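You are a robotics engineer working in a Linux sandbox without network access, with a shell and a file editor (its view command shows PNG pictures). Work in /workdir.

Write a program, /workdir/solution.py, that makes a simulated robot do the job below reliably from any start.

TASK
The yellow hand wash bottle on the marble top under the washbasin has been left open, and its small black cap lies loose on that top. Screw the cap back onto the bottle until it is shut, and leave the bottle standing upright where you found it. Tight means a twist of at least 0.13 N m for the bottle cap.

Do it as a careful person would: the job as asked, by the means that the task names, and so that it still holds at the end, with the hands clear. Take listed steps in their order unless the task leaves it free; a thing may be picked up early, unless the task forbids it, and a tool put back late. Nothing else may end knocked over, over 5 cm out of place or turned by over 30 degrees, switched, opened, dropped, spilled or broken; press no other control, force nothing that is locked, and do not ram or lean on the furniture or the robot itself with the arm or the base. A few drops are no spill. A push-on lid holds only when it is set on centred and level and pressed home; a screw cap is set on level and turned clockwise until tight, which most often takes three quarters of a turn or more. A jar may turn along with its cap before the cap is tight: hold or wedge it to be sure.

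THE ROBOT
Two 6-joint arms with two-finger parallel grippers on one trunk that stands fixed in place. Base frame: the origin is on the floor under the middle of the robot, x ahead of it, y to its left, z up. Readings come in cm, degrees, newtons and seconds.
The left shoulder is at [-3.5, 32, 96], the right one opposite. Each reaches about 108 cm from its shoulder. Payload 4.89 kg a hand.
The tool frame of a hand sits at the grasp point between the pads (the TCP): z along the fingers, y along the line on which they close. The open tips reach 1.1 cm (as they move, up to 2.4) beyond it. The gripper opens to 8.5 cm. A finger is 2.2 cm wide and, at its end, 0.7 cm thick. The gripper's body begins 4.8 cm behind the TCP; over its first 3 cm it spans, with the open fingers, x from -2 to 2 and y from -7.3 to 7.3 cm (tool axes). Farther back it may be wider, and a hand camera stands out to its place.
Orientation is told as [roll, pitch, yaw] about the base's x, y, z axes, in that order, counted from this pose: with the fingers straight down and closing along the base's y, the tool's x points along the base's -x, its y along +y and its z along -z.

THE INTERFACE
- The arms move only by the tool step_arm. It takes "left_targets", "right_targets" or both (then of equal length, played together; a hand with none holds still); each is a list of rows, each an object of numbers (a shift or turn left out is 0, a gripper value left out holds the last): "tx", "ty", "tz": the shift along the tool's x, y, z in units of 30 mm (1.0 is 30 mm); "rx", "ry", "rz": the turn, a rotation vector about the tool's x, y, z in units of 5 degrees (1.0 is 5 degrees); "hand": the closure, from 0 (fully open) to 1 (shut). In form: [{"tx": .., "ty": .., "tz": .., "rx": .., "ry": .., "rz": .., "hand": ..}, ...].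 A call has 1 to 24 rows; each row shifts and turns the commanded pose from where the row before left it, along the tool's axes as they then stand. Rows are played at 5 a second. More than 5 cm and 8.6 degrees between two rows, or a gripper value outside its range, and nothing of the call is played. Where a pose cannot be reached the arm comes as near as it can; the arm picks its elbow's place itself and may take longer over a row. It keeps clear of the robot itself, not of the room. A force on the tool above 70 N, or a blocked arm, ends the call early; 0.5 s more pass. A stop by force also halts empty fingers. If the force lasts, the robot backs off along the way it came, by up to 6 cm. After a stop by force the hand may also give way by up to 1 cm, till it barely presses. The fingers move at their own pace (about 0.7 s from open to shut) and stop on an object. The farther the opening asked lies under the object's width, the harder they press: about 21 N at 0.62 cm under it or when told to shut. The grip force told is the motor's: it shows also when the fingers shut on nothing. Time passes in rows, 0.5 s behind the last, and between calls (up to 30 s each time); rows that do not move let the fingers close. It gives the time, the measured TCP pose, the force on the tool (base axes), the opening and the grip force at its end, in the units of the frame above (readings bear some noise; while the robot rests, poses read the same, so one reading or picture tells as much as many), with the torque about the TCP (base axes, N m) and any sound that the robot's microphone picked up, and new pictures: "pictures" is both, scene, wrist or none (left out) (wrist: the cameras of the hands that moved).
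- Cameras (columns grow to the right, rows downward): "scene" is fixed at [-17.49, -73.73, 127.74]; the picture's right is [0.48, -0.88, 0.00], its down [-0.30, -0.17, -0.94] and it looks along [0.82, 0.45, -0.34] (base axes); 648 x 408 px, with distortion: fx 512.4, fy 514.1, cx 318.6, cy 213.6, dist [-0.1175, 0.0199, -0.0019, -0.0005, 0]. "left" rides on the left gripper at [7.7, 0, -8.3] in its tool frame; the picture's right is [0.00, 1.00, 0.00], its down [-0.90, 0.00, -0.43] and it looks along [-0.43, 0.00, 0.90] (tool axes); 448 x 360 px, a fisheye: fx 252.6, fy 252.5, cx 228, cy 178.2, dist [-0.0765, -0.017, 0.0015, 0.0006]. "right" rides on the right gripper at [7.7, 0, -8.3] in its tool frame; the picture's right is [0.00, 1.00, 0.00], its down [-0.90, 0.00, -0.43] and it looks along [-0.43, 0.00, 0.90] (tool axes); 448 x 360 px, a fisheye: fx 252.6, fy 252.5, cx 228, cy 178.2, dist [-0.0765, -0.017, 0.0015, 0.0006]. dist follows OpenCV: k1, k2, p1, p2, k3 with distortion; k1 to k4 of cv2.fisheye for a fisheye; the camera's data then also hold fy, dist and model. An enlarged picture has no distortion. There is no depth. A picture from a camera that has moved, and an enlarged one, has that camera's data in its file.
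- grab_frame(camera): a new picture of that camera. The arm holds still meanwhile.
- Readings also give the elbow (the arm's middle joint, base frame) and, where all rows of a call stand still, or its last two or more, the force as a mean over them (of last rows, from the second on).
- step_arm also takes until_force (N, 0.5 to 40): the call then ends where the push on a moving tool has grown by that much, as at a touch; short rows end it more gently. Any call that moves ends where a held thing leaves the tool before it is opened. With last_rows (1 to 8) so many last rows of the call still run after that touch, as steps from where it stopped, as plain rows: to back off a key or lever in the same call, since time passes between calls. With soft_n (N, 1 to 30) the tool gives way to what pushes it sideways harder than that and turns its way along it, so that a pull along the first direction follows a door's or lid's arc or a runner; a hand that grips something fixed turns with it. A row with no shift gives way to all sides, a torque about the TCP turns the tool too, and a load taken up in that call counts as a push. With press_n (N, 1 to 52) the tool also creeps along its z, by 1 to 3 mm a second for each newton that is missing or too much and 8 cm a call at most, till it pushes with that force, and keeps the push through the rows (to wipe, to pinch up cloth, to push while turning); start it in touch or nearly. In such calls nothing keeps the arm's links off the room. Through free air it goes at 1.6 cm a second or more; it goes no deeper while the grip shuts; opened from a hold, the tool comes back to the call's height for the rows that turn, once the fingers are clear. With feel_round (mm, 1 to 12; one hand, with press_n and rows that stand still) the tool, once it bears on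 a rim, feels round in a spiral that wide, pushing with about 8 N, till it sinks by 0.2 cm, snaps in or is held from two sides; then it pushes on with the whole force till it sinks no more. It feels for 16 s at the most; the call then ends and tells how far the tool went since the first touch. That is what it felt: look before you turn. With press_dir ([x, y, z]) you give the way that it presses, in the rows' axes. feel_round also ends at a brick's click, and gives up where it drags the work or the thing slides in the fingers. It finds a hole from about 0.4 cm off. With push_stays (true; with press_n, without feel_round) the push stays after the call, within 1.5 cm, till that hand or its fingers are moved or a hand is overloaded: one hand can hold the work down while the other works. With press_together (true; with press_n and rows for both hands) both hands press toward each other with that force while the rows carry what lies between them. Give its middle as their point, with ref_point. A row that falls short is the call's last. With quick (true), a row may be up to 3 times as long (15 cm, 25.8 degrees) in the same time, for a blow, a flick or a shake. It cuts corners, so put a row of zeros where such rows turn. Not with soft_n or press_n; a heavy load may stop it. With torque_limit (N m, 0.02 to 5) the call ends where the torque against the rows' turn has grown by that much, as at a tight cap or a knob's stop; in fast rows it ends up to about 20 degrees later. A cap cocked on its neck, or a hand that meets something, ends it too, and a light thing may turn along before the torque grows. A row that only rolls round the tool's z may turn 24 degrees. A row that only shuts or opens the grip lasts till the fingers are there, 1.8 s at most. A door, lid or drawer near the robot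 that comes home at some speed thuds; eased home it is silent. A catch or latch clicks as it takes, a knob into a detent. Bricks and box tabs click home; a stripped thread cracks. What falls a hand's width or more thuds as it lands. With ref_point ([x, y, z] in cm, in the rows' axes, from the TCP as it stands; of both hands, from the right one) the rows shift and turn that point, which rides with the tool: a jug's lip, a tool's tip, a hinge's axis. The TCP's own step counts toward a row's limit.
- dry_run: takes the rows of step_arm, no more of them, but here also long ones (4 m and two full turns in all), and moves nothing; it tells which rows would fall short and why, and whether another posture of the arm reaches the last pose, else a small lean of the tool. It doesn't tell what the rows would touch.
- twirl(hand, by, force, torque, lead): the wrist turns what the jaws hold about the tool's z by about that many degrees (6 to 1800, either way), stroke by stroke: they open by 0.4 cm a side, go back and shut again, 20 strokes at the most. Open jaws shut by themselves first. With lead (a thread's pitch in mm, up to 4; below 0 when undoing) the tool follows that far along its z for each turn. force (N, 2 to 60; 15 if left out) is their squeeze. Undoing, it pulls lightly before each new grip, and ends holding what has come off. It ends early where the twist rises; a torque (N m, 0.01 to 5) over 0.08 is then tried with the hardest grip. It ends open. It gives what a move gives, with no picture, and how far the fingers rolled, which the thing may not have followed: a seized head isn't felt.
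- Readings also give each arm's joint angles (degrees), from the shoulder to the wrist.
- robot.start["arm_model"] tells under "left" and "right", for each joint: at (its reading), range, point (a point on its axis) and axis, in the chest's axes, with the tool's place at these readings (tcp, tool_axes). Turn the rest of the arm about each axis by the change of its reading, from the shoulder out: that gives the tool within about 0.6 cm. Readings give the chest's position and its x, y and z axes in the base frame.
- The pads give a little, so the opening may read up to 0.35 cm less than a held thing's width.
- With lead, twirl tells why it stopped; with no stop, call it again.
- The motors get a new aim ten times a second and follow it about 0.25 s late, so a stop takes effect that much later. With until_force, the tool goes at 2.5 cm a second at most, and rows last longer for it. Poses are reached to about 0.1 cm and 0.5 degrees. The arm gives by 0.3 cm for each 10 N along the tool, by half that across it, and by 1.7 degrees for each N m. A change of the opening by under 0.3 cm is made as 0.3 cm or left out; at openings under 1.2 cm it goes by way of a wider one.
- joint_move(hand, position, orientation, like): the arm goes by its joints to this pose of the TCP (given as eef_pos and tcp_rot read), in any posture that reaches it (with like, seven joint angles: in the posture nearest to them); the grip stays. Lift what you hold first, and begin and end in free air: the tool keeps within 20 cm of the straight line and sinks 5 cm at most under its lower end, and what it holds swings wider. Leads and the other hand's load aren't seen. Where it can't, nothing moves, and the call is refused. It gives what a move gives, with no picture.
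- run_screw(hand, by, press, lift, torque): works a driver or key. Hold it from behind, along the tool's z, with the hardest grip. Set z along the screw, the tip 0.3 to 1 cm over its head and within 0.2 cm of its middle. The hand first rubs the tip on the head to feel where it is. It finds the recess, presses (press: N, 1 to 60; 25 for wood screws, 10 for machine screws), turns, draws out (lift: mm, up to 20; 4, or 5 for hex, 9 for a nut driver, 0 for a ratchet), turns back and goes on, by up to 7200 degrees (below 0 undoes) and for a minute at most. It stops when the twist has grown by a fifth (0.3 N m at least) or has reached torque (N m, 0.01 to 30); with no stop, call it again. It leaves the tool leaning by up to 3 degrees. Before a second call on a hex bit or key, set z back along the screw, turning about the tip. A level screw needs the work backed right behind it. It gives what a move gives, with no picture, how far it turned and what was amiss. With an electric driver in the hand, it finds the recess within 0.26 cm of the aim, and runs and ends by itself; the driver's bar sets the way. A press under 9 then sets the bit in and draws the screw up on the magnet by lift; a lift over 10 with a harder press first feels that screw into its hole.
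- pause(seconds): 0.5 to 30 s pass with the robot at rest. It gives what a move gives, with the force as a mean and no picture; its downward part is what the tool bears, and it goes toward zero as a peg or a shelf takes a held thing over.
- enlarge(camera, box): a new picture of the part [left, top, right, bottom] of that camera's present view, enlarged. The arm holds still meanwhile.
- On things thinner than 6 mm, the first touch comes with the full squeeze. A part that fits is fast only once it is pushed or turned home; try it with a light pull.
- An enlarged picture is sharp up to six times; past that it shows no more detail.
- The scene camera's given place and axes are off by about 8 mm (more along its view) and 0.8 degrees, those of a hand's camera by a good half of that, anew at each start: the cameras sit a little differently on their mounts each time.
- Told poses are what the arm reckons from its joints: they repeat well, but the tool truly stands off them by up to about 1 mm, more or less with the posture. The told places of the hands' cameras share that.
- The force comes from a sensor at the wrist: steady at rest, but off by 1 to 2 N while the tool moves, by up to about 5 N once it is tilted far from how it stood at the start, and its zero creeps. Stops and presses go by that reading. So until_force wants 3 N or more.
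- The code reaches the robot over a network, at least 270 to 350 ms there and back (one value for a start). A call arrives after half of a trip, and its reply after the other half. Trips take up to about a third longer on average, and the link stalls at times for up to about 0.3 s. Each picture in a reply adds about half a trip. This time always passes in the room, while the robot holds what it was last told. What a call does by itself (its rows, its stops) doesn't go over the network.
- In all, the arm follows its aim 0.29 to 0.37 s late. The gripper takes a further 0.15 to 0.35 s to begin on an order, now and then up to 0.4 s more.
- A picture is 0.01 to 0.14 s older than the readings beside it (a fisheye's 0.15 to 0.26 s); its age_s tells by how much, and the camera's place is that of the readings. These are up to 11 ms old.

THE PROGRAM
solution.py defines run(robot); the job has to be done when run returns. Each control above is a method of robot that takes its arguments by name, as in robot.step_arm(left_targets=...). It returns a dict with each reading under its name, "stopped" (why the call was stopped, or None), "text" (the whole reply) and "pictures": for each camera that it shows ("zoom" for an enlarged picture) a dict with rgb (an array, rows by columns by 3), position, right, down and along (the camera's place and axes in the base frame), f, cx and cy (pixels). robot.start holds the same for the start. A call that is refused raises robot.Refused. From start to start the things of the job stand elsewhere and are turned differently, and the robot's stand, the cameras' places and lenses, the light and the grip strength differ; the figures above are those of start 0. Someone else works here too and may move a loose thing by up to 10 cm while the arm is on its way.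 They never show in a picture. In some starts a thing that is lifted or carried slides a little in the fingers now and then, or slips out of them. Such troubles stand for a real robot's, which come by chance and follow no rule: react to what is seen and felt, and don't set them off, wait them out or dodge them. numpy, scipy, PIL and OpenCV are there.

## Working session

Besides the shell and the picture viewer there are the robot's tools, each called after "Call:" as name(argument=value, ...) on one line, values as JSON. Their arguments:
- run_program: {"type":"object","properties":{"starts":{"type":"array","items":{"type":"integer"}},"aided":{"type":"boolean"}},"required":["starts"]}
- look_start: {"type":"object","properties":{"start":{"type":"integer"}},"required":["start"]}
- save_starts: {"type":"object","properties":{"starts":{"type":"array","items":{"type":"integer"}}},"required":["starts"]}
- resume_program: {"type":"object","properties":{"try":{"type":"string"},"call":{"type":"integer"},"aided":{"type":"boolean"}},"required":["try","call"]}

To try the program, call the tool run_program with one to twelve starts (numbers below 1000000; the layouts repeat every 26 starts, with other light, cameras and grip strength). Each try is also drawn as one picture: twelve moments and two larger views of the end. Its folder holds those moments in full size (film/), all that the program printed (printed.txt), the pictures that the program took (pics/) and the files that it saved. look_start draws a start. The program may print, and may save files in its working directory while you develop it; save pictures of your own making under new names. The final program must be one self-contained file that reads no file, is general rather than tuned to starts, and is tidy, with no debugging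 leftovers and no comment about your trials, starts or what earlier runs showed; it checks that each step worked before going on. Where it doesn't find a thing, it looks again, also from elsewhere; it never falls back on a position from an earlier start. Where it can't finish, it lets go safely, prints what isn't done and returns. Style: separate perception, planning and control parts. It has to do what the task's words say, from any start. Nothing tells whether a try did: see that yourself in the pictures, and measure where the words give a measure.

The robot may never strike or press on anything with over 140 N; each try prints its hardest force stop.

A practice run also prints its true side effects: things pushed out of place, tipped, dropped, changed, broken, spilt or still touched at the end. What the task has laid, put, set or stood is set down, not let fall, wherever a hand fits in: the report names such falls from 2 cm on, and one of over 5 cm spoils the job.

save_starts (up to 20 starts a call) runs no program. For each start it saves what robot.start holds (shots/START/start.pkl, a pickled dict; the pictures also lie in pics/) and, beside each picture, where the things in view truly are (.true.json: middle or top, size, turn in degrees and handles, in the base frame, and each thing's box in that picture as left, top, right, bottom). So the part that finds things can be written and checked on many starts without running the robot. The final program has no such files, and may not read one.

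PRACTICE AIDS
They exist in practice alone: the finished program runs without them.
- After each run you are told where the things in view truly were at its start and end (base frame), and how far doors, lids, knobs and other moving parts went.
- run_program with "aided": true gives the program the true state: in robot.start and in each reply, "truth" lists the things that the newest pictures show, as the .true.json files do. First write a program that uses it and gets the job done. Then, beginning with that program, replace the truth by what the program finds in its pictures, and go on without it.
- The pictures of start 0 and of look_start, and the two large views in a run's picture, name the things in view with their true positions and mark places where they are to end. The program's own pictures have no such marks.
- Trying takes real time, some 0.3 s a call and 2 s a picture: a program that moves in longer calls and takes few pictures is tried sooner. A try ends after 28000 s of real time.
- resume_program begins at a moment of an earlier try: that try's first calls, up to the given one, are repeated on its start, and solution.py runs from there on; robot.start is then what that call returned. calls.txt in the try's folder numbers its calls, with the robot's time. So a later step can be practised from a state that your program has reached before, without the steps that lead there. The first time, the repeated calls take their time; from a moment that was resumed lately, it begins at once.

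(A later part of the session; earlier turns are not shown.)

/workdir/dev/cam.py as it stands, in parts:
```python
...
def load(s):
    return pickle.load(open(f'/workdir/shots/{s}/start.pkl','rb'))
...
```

```bash
cd /workdir; cat dev/src/20_plan.py; cat dev/src/21_plan.py
```

```text
# ======================================================================================
# Planning
# ======================================================================================

def box_distance(points, low, high):
    outside = np.maximum(low - points, points - high)
    return np.linalg.norm(np.maximum(outside, 0), axis=-1) + np.minimum(outside.max(axis=-1), 0)


def post_distance(points, xy, radius, top):
    """Signed distance to an upright cylinder that ends at the height `top`."""
    side = np.linalg.norm(points[..., :2] - xy, axis=-1) - radius
    above = points[..., 2] - top
    return np.hypot(np.maximum(side, 0), np.maximum(above, 0)) + np.minimum(np.maximum(side, above), 0)


def hand_spheres(opening):
    """Spheres [x, y, z, radius] in the tool frame that make up the gripper with its camera."""
    tip, half = tip_reach(opening), opening / 2
    knuckle = np.array([half + 1.7, tip - 5.6])
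    elbow = np.array([3.75 + 0.28 * opening, -6.3 - 0.26 * opening])
    finger = [(0.75, half + 0.38, tip - 0.35, 0.35)]
    finger += [(0.4, half + 0.7, tip - back, 0.7) for back in (1.4, 2.6, 3.8)]
    finger += [(0.8, *(knuckle + share * (elbow - knuckle)), 1.2) for share in (0.0, 0.33, 0.67, 1.0)]
    spheres = [(sx * x, sy * y, z, r) for x, y, z, r in finger for sx in (-1, 1) for sy in (-1, 1)]
    for side in (-1, 1):
        spheres += [(0, side, -7.2, 2.4), (7.7, 0.7 * side, -9.4, 1.8),
                    (-4.2, side, -9.4, 1.3), (-4.2, side, -11.3, 1.3)]
    spheres += [(5, 0, -11.7, 1.2), (0, 0, -11, 3.8), (0, 0, -14, 3.8), (0, 0, -17, 3.8),
                (0, 0, -20.5, 4.3), (0, 0, -24, 4.6), (0, 0, -26.5, 4.6)]
    return np.array(spheres, float)


class ArmModel:
    """Closed-form kinematics of one arm in the posture that it starts in (elbow up)."""

    def __init__(self, start, side):
        model = start["arm_model"][side]
        points, axes = np.array(model["point"]), np.array(model["axis"])
        self.mirror = 1.0 if side == "right" else -1.0
        self.base = np.array(start["chest position"]) + points[0] @ np.array(start["chest axes"])
        self.upper = np.linalg.norm(np.cross(points[3] - points[0], axes[1]))
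        self.fore = np.linalg.norm(np.cross(points[4] - points[3], axes[1]))
        self.offset = abs((points[5] - points[0]) @ axes[1])
        self.link = abs((points[6] - points[5]) @ axes[5])
        self.tool = abs((np.array(model["tcp"]) - points[5]) @ axes[6])
        self.ranges = np.delete(np.array(model["range"]), 2, axis=0) + [5.0, -5.0]
        self.ranges[2, 0] = 18.0          # neither a stretched elbow
        self.ranges[4] = 20.0, 160.0      # nor a straight wrist

    def bearing(self, point):
        """The yaw at which the wrist roll is in the middle of its range, fingers down at `point`."""
        away = np.asarray(point)[..., :2] - self.base[:2]
        sine = np.clip(self.offset / np.linalg.norm(away, axis=-1), -1, 1)
        return heading_of(away) - self.mirror * np.degrees(np.arcsin(sine))

    def natural_yaw(self, point, yaw):
        """The same direction as `yaw`, counted so that the wrist roll can get there."""
        return self.bearing(point) + wrap(yaw - self.bearing(point))

    def solve(self, poses):
        """Joint angles and link spheres for each of the poses."""
        axes = tool_axes(poses)
        fingers, up = axes[:, :, 2], np.array([0.0, 0.0, 1.0])
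        wrist = poses[:, :3] - self.tool * fingers
        bearing = self.bearing(wrist)
        ahead = at_height(heading_vector(bearing), 0.0)
        inward = self.mirror * np.cross(up, ahead)
        link = self.mirror * unit(np.cross(fingers, inward))
        bend = wrist - self.link * link
        forward, height = np.sum((bend - self.base) * ahead, axis=1), bend[:, 2] - self.base[2]
        cosine = (forward ** 2 + height ** 2 - self.upper ** 2 - self.fore ** 2) / (2 * self.upper * self.fore)
        elbow = np.arccos(np.clip(cosine, -1, 1))
        shoulder = np.arctan2(forward, height) - np.arctan2(self.fore * np.sin(elbow),
                                                            self.upper + self.fore * np.cos(elbow))
        pitch = shoulder + elbow + np.arctan2(link[:, 2], np.sum(link * ahead, axis=1))
        swing = np.arccos(np.clip(np.sum(fingers * inward, axis=1), -1, 1))
        roll = np.degrees(np.arctan2(np.sum(link * axes[:, :, 1], axis=1), -np.sum(link * axes[:, :, 0], axis=1)))
        level_roll = bearing - poses[:, 5]
        roll = level_roll + wrap(roll - level_roll)
        joints = np.column_stack([self.mirror * bearing, np.degrees([shoulder, elbow, pitch, swing]).T,
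                                  self.mirror * roll])

        knee = self.base + self.upper * (np.sin(shoulder)[:, None] * ahead + np.cos(shoulder)[:, None] * up)
        side = self.offset * inward
        links = [(self.base + side, knee + side, 6.5, 8), (knee + side, knee, 6.5, 3),
                 (knee, bend - side, 5.5, 9), (bend - 1.1 * side, bend, 5.0, 4), (bend, wrist, 4.8, 3)]
        spheres = [np.insert(np.linspace(a, b, count, axis=1), 3, radius, axis=2) for a, b, radius, count in links]
        return joints, np.concatenate(spheres, axis=1)

    def reaches(self, poses):
        return self.in_range(self.solve(np.atleast_2d(poses))[0])

    def in_range(self, joints):
        return bool(np.all((joints > self.ranges[:, 0]) & (joints < self.ranges[:, 1])))

    def spheres(self, poses, opening):
        """Joint angles, and all spheres of arm and hand in the base frame, for each of the poses."""
        poses = np.atleast_2d(poses)
        joints, arm = self.solve(poses)
        hand = np.tile(hand_spheres(opening), (len(poses), 1, 1))
        hand[..., :3] = hand[..., :3] @ tool_axes(poses).transpose(0, 2, 1) + poses[:, None, :3]
        return joints, np.concatenate([hand, arm], axis=1)


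class Obstacles:
    """What an arm has to keep clear of: the room and, where given, bottle, cap and the other arm."""

    def __init__(self, stand, bottle=None, cap=None, other_arm=None):
        self.stand, self.bottle, self.cap, self.other_arm = stand, bottle, cap, other_arm

    def clearance(self, arm, poses, opening):
        """The least gap over all the poses; minus infinity if the arm cannot take one of them."""
        joints, spheres = arm.spheres(poses, opening)
        if not arm.in_range(joints):
            return -np.inf
        points, own = spheres[..., :3], self.stand.to_own(spheres[..., :3])
        gaps = [box_distance(own, *box) for box in FIXTURES.values()]
        gaps += [post_distance(own, 0.0, BASIN_RADIUS, RIM_Z), box_distance(points, *ROBOT_BEAM)]
        if self.bottle is not None:
            gaps.append(post_distance(points, self.bottle, BOTTLE_RADIUS, TOP_Z + BODY_HEIGHT + 0.5))
            gaps.append(post_distance(points, self.bottle, CAP_RADIUS, NECK_TOP_Z + 0.6))
        if self.cap is not None:
            gaps.append(post_distance(points, self.cap, CAP_RADIUS, TOP_Z + CAP_HEIGHT))
        if self.other_arm is not None:
            between = np.linalg.norm(points[..., None, :] - self.other_arm[:, :3], axis=-1)
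            gaps.append((between - self.other_arm[:, 3]).min(axis=-1) - 1.0)
        return float((np.min(gaps, axis=0) - spheres[..., 3]).min())

    def path_clearance(self, arm, waypoints, opening, from_outside=False):
        """The least gap along the waypoints; `from_outside` lets the path begin out of the usual reach."""
        poses = subdivide(waypoints, 1.5, 8.0)
        while from_outside and len(poses) > 1 and not arm.reaches(poses[0]) and \
                np.linalg.norm(poses[0, :3] - waypoints[0][:3]) < 6.0:
            poses = poses[1:]
        return self.clearance(arm, poses, opening)


PINCH_OPENING = 3.8                   # round the cap or the neck
HOLD_OPENING = 6.4                    # round the bottle's body
CAP_GRIP_Z = TOP_Z + 2.57             # TCP heights: holding the cap as it lies on the top,
CAP_LOOK_Z = TOP_Z + 4.6              # looking at it from close by,
NECK_LOOK_Z = NECK_TOP_Z + 3.7        # and hovering over the neck
CARRY_LIFT = 0.6


def best_of(candidates, least):
    """The candidate of the highest merit among the (gap, cost, candidate) whose gap is enough."""
    fitting = [(min(gap, 2.0) - cost, item) for gap, cost, item in candidates if gap >= least]
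    return max(fitting, key=lambda entry: entry[0])[1] if fitting else None


def plan_route(arm, obstacles, start, goal, opening):
    """Waypoints from start to goal that keep clear of the obstacles, or None."""
    def detours():
        yield []
        for height in (max(start[2], goal[2]), 100.0, 106.0, 113.0):
            over_start, over_goal = raised(start, height - start[2]), raised(goal, height - goal[2])
            yield from ([over_start], [over_goal], [over_start, over_goal])
        for back in (5.0, 10.0, 16.0):
            out, into = advanced(start, -back), advanced(goal, -back)
            yield from ([out], [into], [raised(into, back)], [raised(out, back)], [out, into])
        sampler = np.random.default_rng(0)
        for _ in range(120):
            via = start + sampler.uniform(0.1, 0.9) * (goal - start)
            via[:3] += sampler.uniform([-18, -18, -4], [18, 18, 20])
            via[3:5] *= sampler.uniform(0.3, 1.0)
            yield [advanced(start, -sampler.uniform(0, 5)), via]

    wanted = min(2.0, obstacles.clearance(arm, np.array([start, goal]), opening) - 0.15)
    if not np.isfinite(wanted):
        wanted = 2.0
    tried = []
    for detour in detours():
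        gap = obstacles.path_clearance(arm, [start, *detour, goal], opening, from_outside=True)
        if gap >= wanted:
            return [*detour, goal]
        tried.append((gap, 0.0, [*detour, goal]))
    return best_of(tried, 0.4)


def plan_parking(arm, obstacles):
    """A pose on the arm's own side where it is out of the other arm's way."""
    candidates = []
    for outward in (0.0, 15.0, 30.0, -15.0):
        point = at_height(arm.base[:2] + 40.0 * heading_vector(-arm.mirror * outward), 113.0)
        pose = make_pose(point, 0.0)
        candidates.append((obstacles.clearance(arm, pose, FULL_OPENING) - 3.0, abs(outward) / 100, pose))
    return best_of(candidates, -2.0)


def plan_cap_grip(arm, obstacles, cap):
    """The yaw for taking the cap from above, and the free range of yaws round it; or None."""
    yaws = arm.bearing(cap) + np.arange(-150.0, 151.0, 7.5)
    gaps = np.array([obstacles.path_clearance(
        arm, [make_pose([*cap, NECK_LOOK_Z], yaw), make_pose([*cap, CAP_GRIP_Z - 0.3], yaw)], PINCH_OPENING)
        for yaw in yaws])
    if gaps.max() < 0.3:
        return None
    stretches, _ = ndimage.label(gaps >= min(0.6, gaps.max()))
    roomy = ndimage.uniform_filter1d(np.clip(gaps, -1.0, 1.2), 5) - 0.001 * np.abs(yaws - yaws.mean())
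    best = np.argmax(np.where(stretches > 0, roomy, -np.inf))
    free = yaws[stretches == stretches[best]]
    return yaws[best], max(free[0], yaws[best] - 45.0), min(free[-1], yaws[best] + 45.0)


def screwing_poses(arm, spot, heights):
    yaws = arm.bearing(spot) + np.linspace(-160.0, 160.0, 11)
    return np.array([make_pose([*spot, z], yaw) for z in heights for yaw in yaws])


def can_screw_at(arm, stand, spot):
    poses = screwing_poses(arm, spot, (NECK_TOP_Z + 1.3, NECK_LOOK_Z + 0.5))
    return Obstacles(stand).clearance(arm, poses, PINCH_OPENING) >= 1.0


def plan_hold(holder, capper, stand, spot):
    """The pose in which the holder grips the bottle's body from the side, under the capper; or None."""
    swept = capper.spheres(screwing_poses(capper, spot, [NECK_TOP_Z + 1.3]), PINCH_OPENING)[1]
    obstacles = Obstacles(stand, other_arm=np.unique(swept.reshape(-1, 4).round(1), axis=0))
    candidates = []
    for yaw in holder.bearing(spot) + np.arange(-75.0, 76.0, 5.0):
        for lean in (70.0, 62.0):
            grip = make_pose([*spot, TOP_Z + 8.4], yaw, lean, ahead=1.2)
            path = np.array([advanced(grip, -back) for back in (0.0, 3.0, 7.0)])
            if Obstacles(stand).clearance(holder, path, HOLD_OPENING) >= 0.5:
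                cost = abs(yaw - holder.bearing(spot)) / 150 + (70.0 - lean) / 50
                candidates.append((obstacles.clearance(holder, path, HOLD_OPENING), cost, grip))
    return best_of(candidates, 0.5)


def eased_spot(stand, xy, from_basin=0.5, from_wall=0.8):
    """The nearest place where the bottle keeps these gaps to the basin and the wall."""
    own = stand.to_own(xy)
    own *= np.maximum(1.0, (BASIN_RADIUS + BOTTLE_RADIUS + from_basin) / np.linalg.norm(own, axis=-1, keepdims=True))
    own[..., 0] = np.minimum(own[..., 0], TOP_HIGH[0] - BOTTLE_RADIUS - from_wall)
    return stand.to_base(own)


def plan_track(stand, start, goal, cap=None):
    """Places along which the bottle goes, just above the top and round the basin; or None."""
    count = int(np.linalg.norm(goal - start) / 1.5) + 2
    track = np.vstack([start, eased_spot(stand, np.linspace(start, goal, count), 0.9, 1.0), goal])
    if cap is not None and np.linalg.norm(track - cap, axis=1).min() < BOTTLE_RADIUS + CAP_RADIUS + 0.5:
        return None
    return track


def plan_carry(arm, obstacles, track):
    """The pose in which to take the bottle by its top so as to carry it along the track; or None."""
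    candidates = []
    for lean in (0.0, 12.0, 20.0, 28.0, 36.0, 44.0):
        for yaw in arm.bearing(track[0]) + np.arange(-90.0, 91.0, 10.0):
            grip = make_pose([*track[0], NECK_TOP_Z - 0.55], yaw, lean, ahead=1.2)
            along = [shifted(grip, at_height(xy - track[0], CARRY_LIFT)) for xy in track]
            ends = [grip, raised(along[-1], -CARRY_LIFT)]
            poses = np.array(along + [advanced(end, -back) for end in ends for back in (0.0, 2.0, 4.0)])
            cost = lean / 60 + abs(yaw - arm.bearing(track[0])) / 400
            candidates.append((obstacles.clearance(arm, poses, PINCH_OPENING), cost, grip))
    return best_of(candidates, 0.4)


def free_spots(stand, near):
    """Places on the top where the bottle stands safely, the nearest first."""
    grid = np.mgrid[TOP_LOW[0]:TOP_HIGH[0]:0.75, TOP_LOW[1]:TOP_HIGH[1]:0.75].reshape(2, -1).T
    spots = stand.to_base(grid)
    spots = spots[stand.has_room(spots, BOTTLE_RADIUS + 0.1, BOTTLE_RADIUS + 0.7)]
    spots = spots[np.linalg.norm(spots - near, axis=1) < 42.0]
    spots = spots[np.argsort(np.linalg.norm(spots - near, axis=1))]
    chosen = []
    for spot in spots:
        if all(np.linalg.norm(spot - other) > 1.9 for other in chosen):
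            chosen.append(spot)
    return chosen


@dataclass
class WorkPlan:
    """Which hand does what, where the cap is set on and where it is tightened."""
    capper: str
    holder: str
    capping_spot: np.ndarray
    holding_spot: np.ndarray


def plan_holding_spot(holder, capper, stand, bottle):
    """The place nearest to the bottle where both hands can work on it, or None."""
    for spot in [bottle, *free_spots(stand, bottle)]:
        if can_screw_at(capper, stand, spot) and plan_hold(holder, capper, stand, spot) is not None:
            return spot
    return None


def plan_work(arms, stand, bottle, cap):
    """The plan that moves the bottle least, or None."""
    def can_cap_at(arm, spot):
        if not can_screw_at(arm, stand, spot):
            return False
        if spot is not bottle:
            track = plan_track(stand, bottle, spot, cap)
            if track is None or plan_carry(arm, Obstacles(stand, cap=cap), track) is None:
                return False
        return plan_cap_grip(arm, Obstacles(stand, spot), cap) is not None

    plans = []
    for capper, holder in (("left", "right"), ("right", "left")):
        arm = arms[capper]
        if plan_cap_grip(arm, Obstacles(stand), cap) is None:
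            continue
        first = next((spot for spot in [bottle, *free_spots(stand, bottle)] if can_cap_at(arm, spot)), None)
        second = None if first is None else plan_holding_spot(arms[holder], arm, stand, first)
        if second is not None:
            moves = np.linalg.norm([first - bottle, second - first], axis=1)
            plans.append((moves.sum() + 15.0 * np.count_nonzero(moves), WorkPlan(capper, holder, first, second)))
    return min(plans, key=lambda entry: entry[0])[1] if plans else None
```

```bash
cd /workdir; cat dev/src/30_control.py; cat dev/cam.py; cat dev/tplan.py; cat dev/dbg.py
```

```text
# ======================================================================================
# Control
# ======================================================================================

class Hand:
    """Moves one arm through poses and keeps its latest readings."""

    def __init__(self, robot, side):
        self.robot, self.side = robot, side
        self.model = ArmModel(robot.start, side)
        self.reply = robot.start
        self.aim = np.zeros(6)
        self.aim = self.pose

    def reading(self, name):
        return self.reply[f"{self.side}_{name}"]

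    @property
    def pose(self):
        axes = Rotation.from_euler("xyz", self.reading("tcp_rot"), degrees=True).as_matrix() @ FINGERS_DOWN
        return pose_from_axes(self.reading("eef_pos"), axes, self.aim[5])

    @property
    def opening(self):
        return self.reading("gripper_width")

    def step(self, rows, **options):
        self.reply = self.robot.step_arm(**{f"{self.side}_targets": rows}, **options)
        return self.reply["stopped"]

    def rest(self, seconds=0.5):
        self.reply = self.robot.pause(seconds=seconds)

    def play(self, poses, **options):
        """Plays the poses, one a row; tells why it was stopped, if it was."""
        poses = np.vstack([self.aim, poses])
        axes = tool_axes(poses)
        shifts = np.einsum("nij,ni->nj", axes[:-1], np.diff(poses[:, :3], axis=0)) / 3.0
        turns = Rotation.from_matrix(axes[:-1].transpose(0, 2, 1) @ axes[1:]).as_rotvec(degrees=True) / 5.0
        rows = [dict(zip(("tx", "ty", "tz", "rx", "ry", "rz"), map(float, row))) for row in np.hstack([shifts, turns])]
        for first in range(0, len(rows), 24):
            self.aim = poses[min(first + 24, len(rows))]
            stopped = self.step(rows[first:first + 24], **options)
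            if stopped:
                self.aim = self.pose
                return stopped
        if "press_n" in options:
            self.aim = self.pose
        return None

    def move(self, *waypoints, speed=14.0, turn_speed=38.0):
        """Goes through free air and checks that it arrives."""
        stopped = self.play(subdivide([self.aim, *waypoints], speed / 5, turn_speed / 5)[1:])
        error = self.pose - self.aim
        if np.linalg.norm(error[:3]) > 0.15 or np.abs(error[3:]).max() > 0.7:
            self.aim = self.pose
        if stopped or np.linalg.norm(error[:3]) > 1.0 or np.abs(error[3:]).max() > 4.0:
            raise Setback(f"the {self.side} hand did not arrive ({stopped or 'it fell short'})")

    def feel(self, goal, force=4.0, speed=0.8):
        """Goes slowly towards a pose; tells whether it touched something on the way."""
        start = self.aim
        stopped = self.play(subdivide([start, goal], speed / 5, 2.0)[1:], until_force=force)
        if stopped:
            way = goal - start
            self.aim = start + way * ((self.pose - start)[:3] @ way[:3]) / (way[:3] @ way[:3])
        return bool(stopped)

    def set_opening(self, opening):
        self.step([{"hand": float(1.0 - opening / FULL_OPENING)}])


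import pickle, json, numpy as np, cv2
def load(s):
    return pickle.load(open(f'/workdir/shots/{s}/start.pkl','rb'))
def truth(s):
    out={}
    for c in ['scene','left','right']:
        for x in json.load(open(f'/workdir/shots/{s}/pics/000_{c}.true.json'))['things']:
            out[x['name']]=x
    return out
def room(s):
    t=truth(s)
    if 'bottle cap' in t:
        c=np.array(t['bottle cap']['centre']); a=np.radians(t['bottle cap']['yaw'])
    else:
        c=np.array(t['tap lever']['centre'])-[31,27.3,0]; a=0
    R=np.array([[np.cos(a),-np.sin(a),0],[np.sin(a),np.cos(a),0],[0,0,1]])
    return R,np.array([c[0],c[1],0])
def project(p,P):
    P=np.atleast_2d(P)-p['position']
    x,y,z=P@p['right'],P@p['down'],P@p['along']
    f=p['f'];fy=p.get('fy',f);m=p.get('model')
    if m=='fisheye':
        r=np.hypot(x,y);th=np.arctan2(r,z);k=p['dist']
        d=th*(1+k[0]*th**2+k[1]*th**4+k[2]*th**6+k[3]*th**8)/np.maximum(r,1e-9)
        u,v=x*d,y*d
    else:
        u,v=x/z,y/z
        if m=='radial':
            k1,k2,p1,p2,k3=p['dist'];r2=u*u+v*v;s=1+k1*r2+k2*r2**2+k3*r2**3
            u,v=u*s+2*p1*u*v+p2*(r2+2*u*u),v*s+p1*(r2+2*v*v)+2*p2*u*v
    return np.stack([p['cx']+f*u,p['cy']+fy*v],-1)
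def ray(p,uv):
    uv=np.atleast_2d(np.array(uv,float));f=p['f'];fy=p.get('fy',f);m=p.get('model')
    K=np.array([[f,0,p['cx']],[0,fy,p['cy']],[0,0,1]])
    if m=='fisheye': n=cv2.fisheye.undistortPoints(uv[:,None],K,np.array(p['dist']))[:,0]
    elif m=='radial': n=cv2.undistortPoints(uv[:,None],K,np.array(p['dist']))[:,0]
    else: n=(uv-[p['cx'],p['cy']])/[f,fy]
    d=n[:,:1]*p['right']+n[:,1:]*p['down']+p['along']
    return d/np.linalg.norm(d,axis=1,keepdims=True)
import sys,glob,time; sys.path.insert(0,'dev')
from cam import load,truth,room
exec(''.join(open(f).read() for f in ['dev/src/00_head.py','dev/src/20_plan.py','dev/src/21_plan.py']))
np.set_printoptions(suppress=True,precision=1,linewidth=200)
for s in range(14):
    d=load(s);R,o=room(s);st=Washstand((o+R@[15.56,19.34,0])[:2],heading_of(R[:,0]))
    b=np.array(truth(s)['hand wash bottle']['centre'][:2]);c=o[:2]
    arms={k:ArmModel(d,k) for k in ('left','right')}
    t=time.time();p=plan_work(arms,st,b,c);t=time.time()-t
    if p is None: print(s,'NONE');continue
    A=arms[p.capper];H=arms[p.holder]
    g=plan_hold(H,A,st,p.holding_spot)
    cg=plan_cap_grip(A,Obstacles(st,p.capping_spot),c)
    back=None
    if p.holding_spot is not b:
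        back=plan_carry(A,Obstacles(st),plan_track(st,p.holding_spot,eased_spot(st,b)))
    print(s,p.capper,st.to_own(b),st.to_own(p.capping_spot),st.to_own(p.holding_spot),'hold yaw',round(g[5]-st.yaw),'lean',round(np.hypot(*g[3:5])),'cap',np.array(cg)-st.yaw,'back',None if back is None else (round(np.hypot(*back[3:5])),round(back[5]-st.yaw)),'t %.1f'%t)
np.set_printoptions(suppress=True,precision=2,linewidth=200)
import pickle
def tr(robot,tag=''):
    r=robot.grab_frame(camera='scene')
    print('   TRUTH',tag,[(t['name'][-3:],t['centre'],t['yaw'],t['tilt']) for t in r['truth'] if 'bottle' in t['name']])
def show(h,tag=''):
    print(tag,h.reply['time_s'],h.pose.round(2),'F',h.reading('wrist_force'),'T',h.reading('torque'),'w',h.opening,h.reading('finger_force'),(h.reply['stopped'] or '')[:90],h.reply.get('sound',''))
```

```bash
cd /workdir; cat dev/sheet.py; cat dev/mont.py; cat dev/fitroom.py | head -80; cat dev/roomdef.py; ls runs runs/012*; python dev/tplan.py; nproc; free -g
```

```text
import pickle, json, sys, numpy as np, cv2
starts=[int(a) for a in sys.argv[2:]]
rows=[]
for s in starts:
    d=pickle.load(open(f'shots/{s}/start.pkl','rb'))
    t=json.load(open(f'shots/{s}/pics/000_scene.true.json'))
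    p=d['pictures']['scene']
    print(s,[ (x['name'][:6],x['centre']) for x in t['things'] if 'bottle' in x['name']], d['left_eef_pos'], d['right_eef_pos'],d['left_tcp_rot'], d['right_tcp_rot'], p['position'],p['along'],p['rgb'].shape,p['f'],p.get('model'), d['chest position'], list(d['pictures']))
    ims=[]
    for c in ['scene','left','right']:
        im=d['pictures'][c]['rgb']
        im=cv2.resize(im,(int(im.shape[1]*360/im.shape[0]),360),interpolation=cv2.INTER_AREA)
        ims.append(im)
    r=np.hstack(ims).copy()
    cv2.putText(r,str(s),(5,25),0,0.9,(255,0,0),2)
    rows.append(r)
w=max(r.shape[1] for r in rows)
rows=[np.pad(r,((0,0),(0,w-r.shape[1]),(0,0))) for r in rows]
cv2.imwrite(sys.argv[1],np.vstack(rows)[...,::-1])
import sys,pickle,cv2,numpy as np,glob
d=sorted(glob.glob('/workdir/runs/*'))[-1] if sys.argv[1]=='last' else sys.argv[1]
o=pickle.load(open(d+'/out.pkl','rb'))
keys=sys.argv[2:] or list(o)
ims=[]
for k in keys:
    i=o[k]['rgb'];i=cv2.resize(i,(int(i.shape[1]*320/i.shape[0]),320),interpolation=cv2.INTER_AREA).copy();cv2.putText(i,k,(3,15),0,.5,(255,0,0),1);ims.append(i)
rows=[np.hstack(ims[i:i+4]) for i in range(0,len(ims),4)]
w=max(r.shape[1] for r in rows)
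cv2.imwrite('/workdir/dev/a.png',np.vstack([np.pad(r,((0,0),(0,w-r.shape[1]),(0,0))) for r in rows])[...,::-1])
import sys; sys.path.insert(0,'dev')
from cam import *
from scipy.optimize import least_squares
from scipy.ndimage import map_coordinates, gaussian_filter
Q=pickle.load(open('dev/cal4.pkl','rb'))
G=[gaussian_filter(np.log(p['rgb'].astype(float)+10),(0.7,0.7,0)) for p in Q]
O=np.array([55,0,0])
def fit(curve,x,pol,use,ch=2):
    x=np.array(x,float)
    for rng in [10,6,4,3,2]:
        obs=[]
        for i in use:
            p=Q[i];A,B=curve(x);u=project(p,A+O);n=project(p,B+O)-u
            t=np.gradient(u,axis=0);t/=np.linalg.norm(t,axis=1,keepdims=True);m=np.c_[-t[:,1],t[:,0]];m*=np.sign((m*n).sum(1))[:,None]
            s=np.arange(-rng,rng+.01,.25);S=u[:,None]+s[None,:,None]*m[:,None]
            pr=map_coordinates(G[i][...,ch],[S[...,1],S[...,0]],order=1,cval=np.nan)
            g=np.gradient(pr,axis=1)*4*pol;ok=np.isfinite(g).all(1)&(np.nanmin(pr,axis=1,initial=9)>np.log(60));g=np.nan_to_num(g)
            k=g.argmax(1);ok&=g.max(1)>0.04
            obs.append((i,ok,S[np.arange(len(k)),k],m))
        def res(x):
            A,_=curve(x);return np.concatenate([((project(Q[i],A+O)-e)*m).sum(1)[ok] for i,ok,e,m in obs])
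        x=least_squares(res,x,loss='cauchy',f_scale=rng/5).x
    r=res(x);print(x.round(2),len(r),np.median(abs(r)).round(2));return x
a=np.linspace(0,2*np.pi,120)
def rim(x): return [np.c_[x[0]+r*np.cos(a),x[1]+r*np.sin(a),0*a+x[3]] for r in (x[2],x[2]+.3)]
fit(rim,[15.5,19.3,17.8,91.3],-1,range(12))
def line(p0,p1,n):
    def f(x):
        A=np.linspace(p0,p1,40)+x[0]*np.array(n)+[0,0,0];return A,A+.3*np.array(n)
    return f
fit(line([-4.5,-4,76.6],[-4.5,42,76.6],[-1,0,0]),[0],-1,range(12))
fit(line([-4,-4.5,76.6],[35,-4.5,76.6],[0,-1,0]),[0],-1,range(12))
fit(line([-4,43.5,76.6],[8,43.5,76.6],[0,1,0]),[0],-1,range(12))
fit(line([35.5,-4,76.6],[35.5,6,76.6],[1,0,0]),[0],-1,range(12))
def tri(obs):
    A=0;b=0
    for i,u in obs:
        d=ray(Q[i],np.array(u)/1.7)[0];M=np.eye(3)-np.outer(d,d);A=A+M;b=b+M@Q[i]['position']
    return (np.linalg.solve(A,b)-O).round(1)
print('spout tip',tri([(4,(1153-762,454)),(7,(664,944-612)),(8,(1441-762,812-612))]))
print('drain',tri([(0,(622,323)),(4,(1166-762,160)),(7,(630,666-612))]))
print('rail foot',tri([(0,(311,450)),(4,(884-762,305)),(7,(210,724-612))]))
def hit(i,u,ax,val):
    d=ray(Q[i],np.array(u)/1.7)[0];p=Q[i]['position']-O;return (p+d*(val-p[ax])/d[ax]).round(1)
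print('mirror side at wall',hit(8,(1142-762,1100-612),0,35.5),'bottom at wall',hit(8,(1250-762,993-612),0,35.5),'ledge',hit(8,(1100-762,985-612),0,35.5))
W=35.5
L=[seg([-4.5,-4.5,76.6],[W,-4.5,76.6],[W,43.5,76.6],[-4.5,43.5,76.6],[-4.5,-4.5,76.6]),circ([15.5,20],18.3,91.5),circ([0,0],1.22,78,10),circ([15.2,-1.4],1,93.4,10),
   seg([W,-60,122],[W,60,122]), seg([W-8,-2,130],[W-8,40,130]),seg([W,-2,130],[W-8,-2,130],[W-8,-2,150]),seg([W,20,111],[17,20,111],[17,20,106]),seg([27.5,-52,80],[27.5,-20,80],[W,-20,80])]
runs:
002_start2
003_start4
004_start4
005_start0
005_start1
005_start13
005_start2
005_start3
005_start5
005_start6
005_start7
006_start4
007_start4
008_start4
009_start4
010_start4
011_start1
012_start1

runs/012_start1:
calls.txt
film
film.png
pics
printed.txt
solution.py
0 right [ 12.6 -19.5] [  3.8 -20.9] [ -7.5 -20.9] hold yaw 2 lean 62 cap [ 22.8 -22.2  67.8] back (20, 46) t 0.7
1 left [  0.7 -19.8] [  0.7 -19.8] [  0.7 -19.8] hold yaw 94 lean 62 cap [-22.6 -67.6  22.4] back None t 0.5
2 right [  1.3 -20.5] [ -3.  -20.9] [ -3.  -20.9] hold yaw 54 lean 70 cap [ 23.2 -21.8  68.2] back (20, 89) t 0.8
3 right [  2.7 -20.4] [  2.7 -20.4] [ -1.5 -20.9] hold yaw 50 lean 70 cap [ 21. -24.  66.] back (0, 96) t 0.8
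4 left [ -0.4 -20.7] [ -2.2 -20.9] [ -2.2 -20.9] hold yaw 73 lean 62 cap [-28.6 -73.6  16.4] back (12, -75) t 0.7
5 left [  5.7 -19. ] [  1.5 -20.9] [  1.5 -20.9] hold yaw 67 lean 62 cap [ -3.3 -48.3  41.7] back (20, -55) t 0.8
6 right [ -5.9 -19.3] [ -5.9 -19.3] [ -9.8 -20.9] hold yaw -16 lean 70 cap [ 14.3 -30.7  59.3] back (0, 70) t 0.5
7 right [ 15.6 -21.4] [  4.5 -20.9] [ -9.8 -20.9] hold yaw -3 lean 70 cap [ 19.9 -25.1  64.9] back (20, 15) t 0.8
8 left [ -1.5 -20.6] [ -1.5 -20.6] [ -1.5 -20.6] hold yaw 75 lean 62 cap [-24.8 -69.8  20.2] back None t 0.5
9 left [  8.1 -20.8] [ -0.8 -20.9] [ -0.8 -20.9] hold yaw 72 lean 62 cap [-28.6 -73.6  16.4] back (28, 66) t 1.0
10 left [  9.4 -18.2] [ -0.8 -20.9] [ -0.8 -20.9] hold yaw 76 lean 62 cap [-26.6 -71.6  18.4] back (28, -23) t 1.0
11 left [ -7.6 -18.7] [ -7.6 -18.7] [ -7.6 -18.7] hold yaw 68 lean 70 cap [-37.6 -45.1 -37.6] back None t 0.6
12 left [  0.2 -19.9] [  0.2 -19.9] [  0.  -20.9] hold yaw 52 lean 70 cap [ -4.2 -49.2  40.8] back (0, -85) t 1.2
13 left [ 16.3 -21. ] [ -6.  -20.9] [ -6.  -20.9] hold yaw 63 lean 70 cap [-51.8 -74.3  -6.8] back (44, 31) t 1.4
2
               total        used        free      shared  buff/cache   available
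Mem:               3           0           3           0           0           3
Swap:              0           0           0
```

```bash
cd /workdir; cat > dev/sheet2.py <<'EOF'
import sys; sys.path.insert(0,'dev')
from cam import *
ids=list(map(int,sys.argv[1:]))
rows=[]
for s in ids:
    d=load(s)
    ims=[]
    for c in ['scene','left','right']:
        im=d['pictures'][c]['rgb']
        h=270
        im=cv2.resize(im,(int(im.shape[1]*h/im.shape[0]),h),interpolation=cv2.INTER_AREA).copy()
        cv2.putText(im,f'{s} {c}',(4,16),0,0.55,(255,0,0),2)
        ims.append(im)
    rows.append(np.hstack(ims))
w=max(r.shape[1] for r in rows)
rows=[np.pad(r,((0,0),(0,w-r.shape[1]),(0,0))) for r in rows]
cv2.imwrite('dev/a.png',np.vstack(rows)[...,::-1])
EOF
python dev/sheet2.py 0 1 2 3 4; cp dev/a.png dev/b.png;  python dev/sheet2.py 5 6 7 8 9; cp dev/a.png dev/c.png; python dev/sheet2.py 10 11 12 13
```

```text
(no output)
```

View /workdir/dev/b.png

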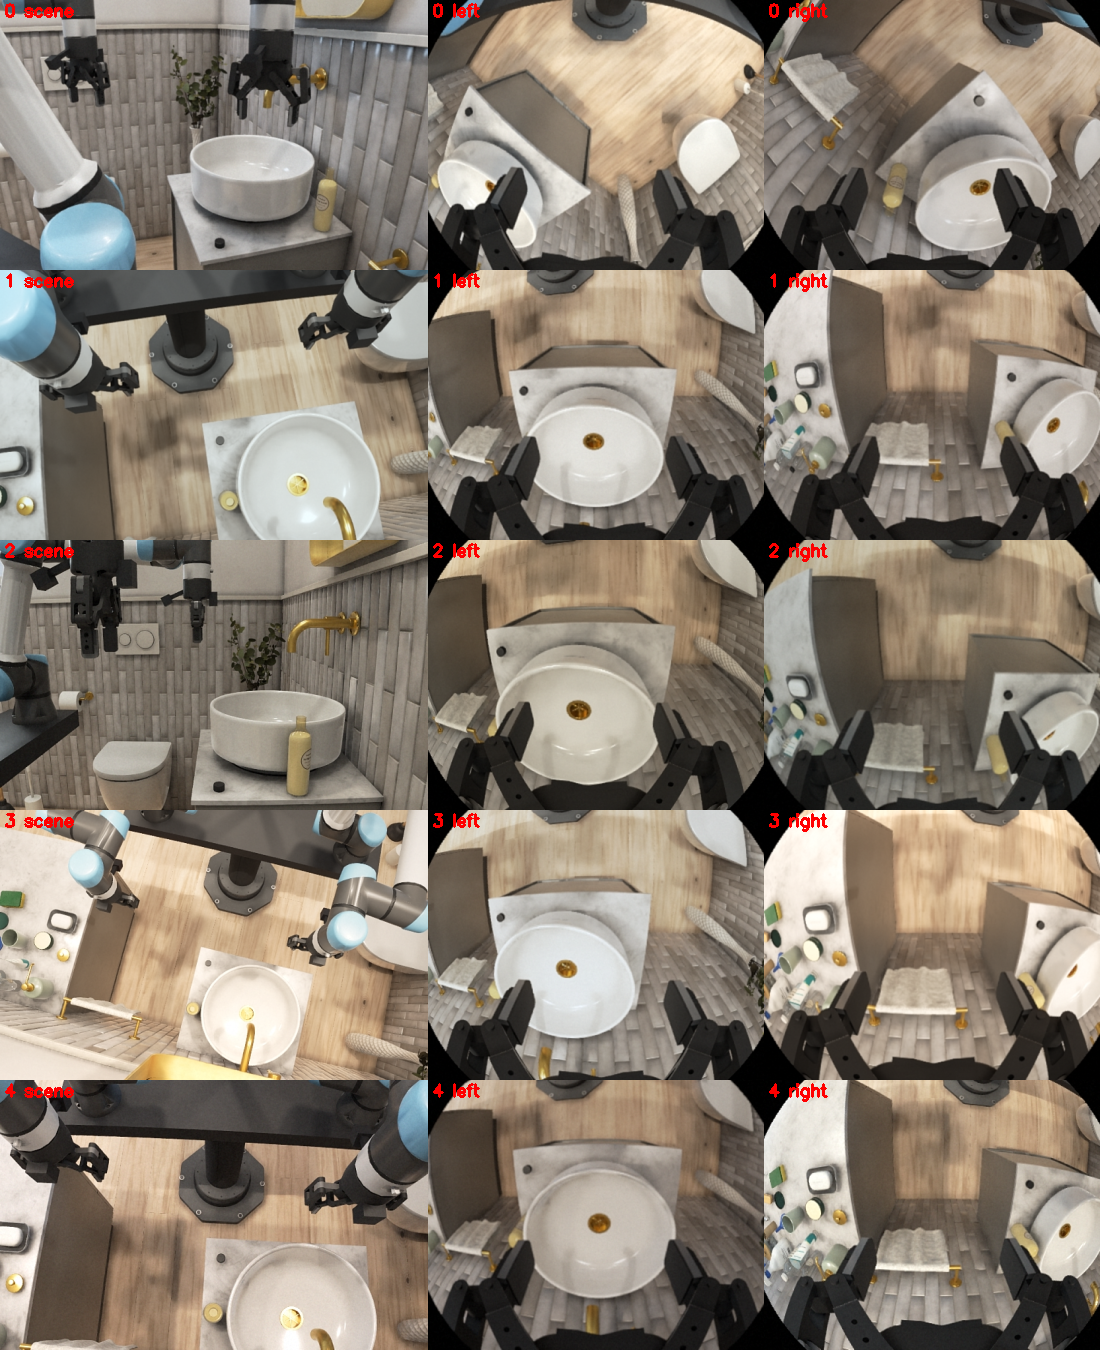

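View /workdir/dev/c.png

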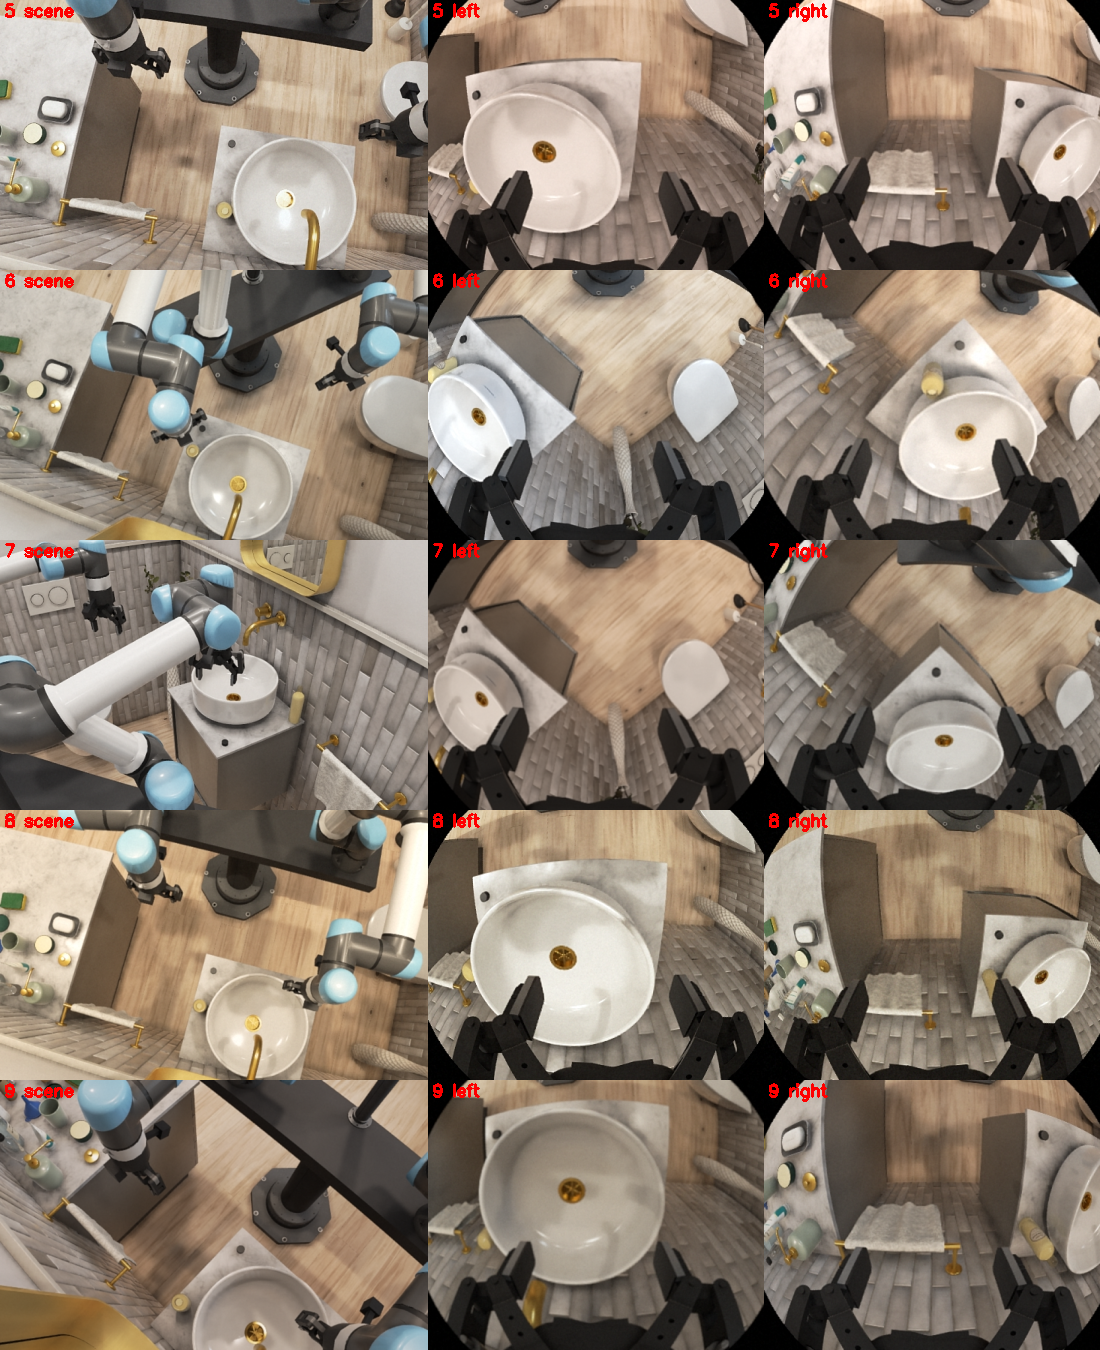

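View /workdir/dev/a.png

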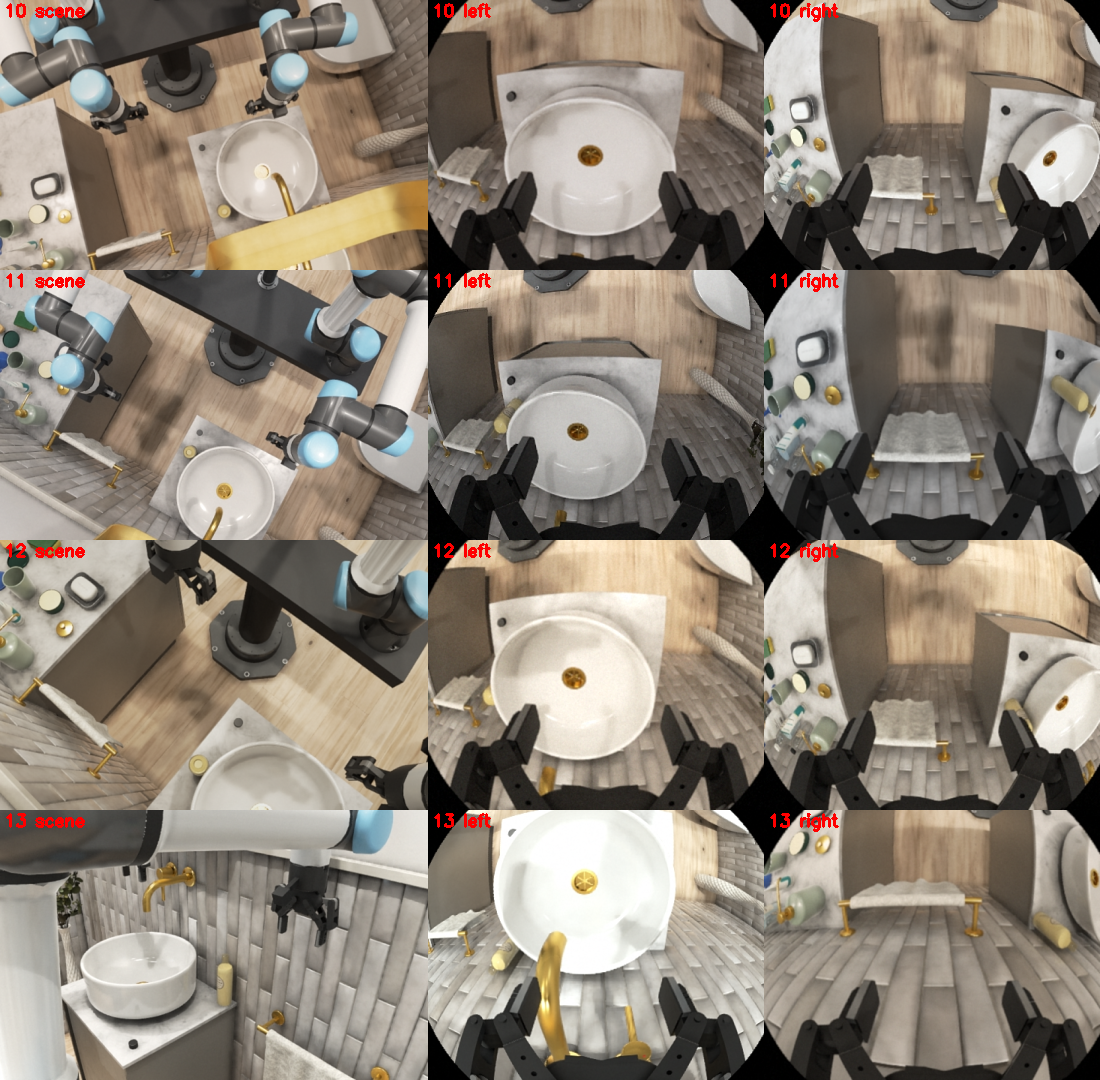

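Call:
save_starts(starts=[26,27,28,29,30,31,32,33,34,35,36,37,38,39,52,53,54,55,56,57])

```text
shots/26: start.pkl, pics/000_scene.true.json, pics/000_right.true.json, pics/000_left.true.json
shots/27: start.pkl, pics/000_scene.true.json, pics/000_right.true.json, pics/000_left.true.json
shots/28: start.pkl, pics/000_scene.true.json, pics/000_right.true.json, pics/000_left.true.json
shots/29: start.pkl, pics/000_scene.true.json, pics/000_right.true.json, pics/000_left.true.json
shots/30: start.pkl, pics/000_scene.true.json, pics/000_right.true.json, pics/000_left.true.json
shots/31: start.pkl, pics/000_scene.true.json, pics/000_right.true.json, pics/000_left.true.json
shots/32: start.pkl, pics/000_scene.true.json, pics/000_right.true.json, pics/000_left.true.json
shots/33: start.pkl, pics/000_scene.true.json, pics/000_right.true.json, pics/000_left.true.json
shots/34: start.pkl, pics/000_scene.true.json, pics/000_right.true.json, pics/000_left.true.json
shots/35: start.pkl, pics/000_scene.true.json, pics/000_right.true.json, pics/000_left.true.json
shots/36: start.pkl, pics/000_scene.true.json, pics/000_right.true.json, pics/000_left.true.json
shots/37: start.pkl, pics/000_scene.true.json, pics/000_right.true.json, pics/000_left.true.json
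shots/38: start.pkl, pics/000_scene.true.json, pics/000_right.true.json, pics/000_left.true.json
shots/39: start.pkl, pics/000_scene.true.json, pics/000_right.true.json, pics/000_left.true.json
shots/52: start.pkl, pics/000_scene.true.json, pics/000_right.true.json, pics/000_left.true.json
shots/53: start.pkl, pics/000_scene.true.json, pics/000_right.true.json, pics/000_left.true.json
shots/54: start.pkl, pics/000_scene.true.json, pics/000_right.true.json, pics/000_left.true.json
shots/55: start.pkl, pics/000_scene.true.json, pics/000_right.true.json, pics/000_left.true.json
shots/56: start.pkl, pics/000_scene.true.json, pics/000_right.true.json, pics/000_left.true.json
shots/57: start.pkl, pics/000_scene.true.json, pics/000_right.true.json, pics/000_left.true.json
```

Call:
save_starts(starts=[58,59,60,61,62,63,64,65,78,79,80,81,82,83,84,85,86,87,88,89])

```text
shots/58: start.pkl, pics/000_scene.true.json, pics/000_right.true.json, pics/000_left.true.json
shots/59: start.pkl, pics/000_scene.true.json, pics/000_right.true.json, pics/000_left.true.json
shots/60: start.pkl, pics/000_scene.true.json, pics/000_right.true.json, pics/000_left.true.json
shots/61: start.pkl, pics/000_scene.true.json, pics/000_right.true.json, pics/000_left.true.json
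shots/62: start.pkl, pics/000_scene.true.json, pics/000_right.true.json, pics/000_left.true.json
shots/63: start.pkl, pics/000_scene.true.json, pics/000_right.true.json, pics/000_left.true.json
shots/64: start.pkl, pics/000_scene.true.json, pics/000_right.true.json, pics/000_left.true.json
shots/65: start.pkl, pics/000_scene.true.json, pics/000_right.true.json, pics/000_left.true.json
shots/78: start.pkl, pics/000_scene.true.json, pics/000_right.true.json, pics/000_left.true.json
shots/79: start.pkl, pics/000_scene.true.json, pics/000_right.true.json, pics/000_left.true.json
shots/80: start.pkl, pics/000_scene.true.json, pics/000_right.true.json, pics/000_left.true.json
shots/81: start.pkl, pics/000_scene.true.json, pics/000_right.true.json, pics/000_left.true.json
shots/82: start.pkl, pics/000_scene.true.json, pics/000_right.true.json, pics/000_left.true.json
shots/83: start.pkl, pics/000_scene.true.json, pics/000_right.true.json, pics/000_left.true.json
shots/84: start.pkl, pics/000_scene.true.json, pics/000_right.true.json, pics/000_left.true.json
shots/85: start.pkl, pics/000_scene.true.json, pics/000_right.true.json, pics/000_left.true.json
shots/86: start.pkl, pics/000_scene.true.json, pics/000_right.true.json, pics/000_left.true.json
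shots/87: start.pkl, pics/000_scene.true.json, pics/000_right.true.json, pics/000_left.true.json
shots/88: start.pkl, pics/000_scene.true.json, pics/000_right.true.json, pics/000_left.true.json
shots/89: start.pkl, pics/000_scene.true.json, pics/000_right.true.json, pics/000_left.true.json
```

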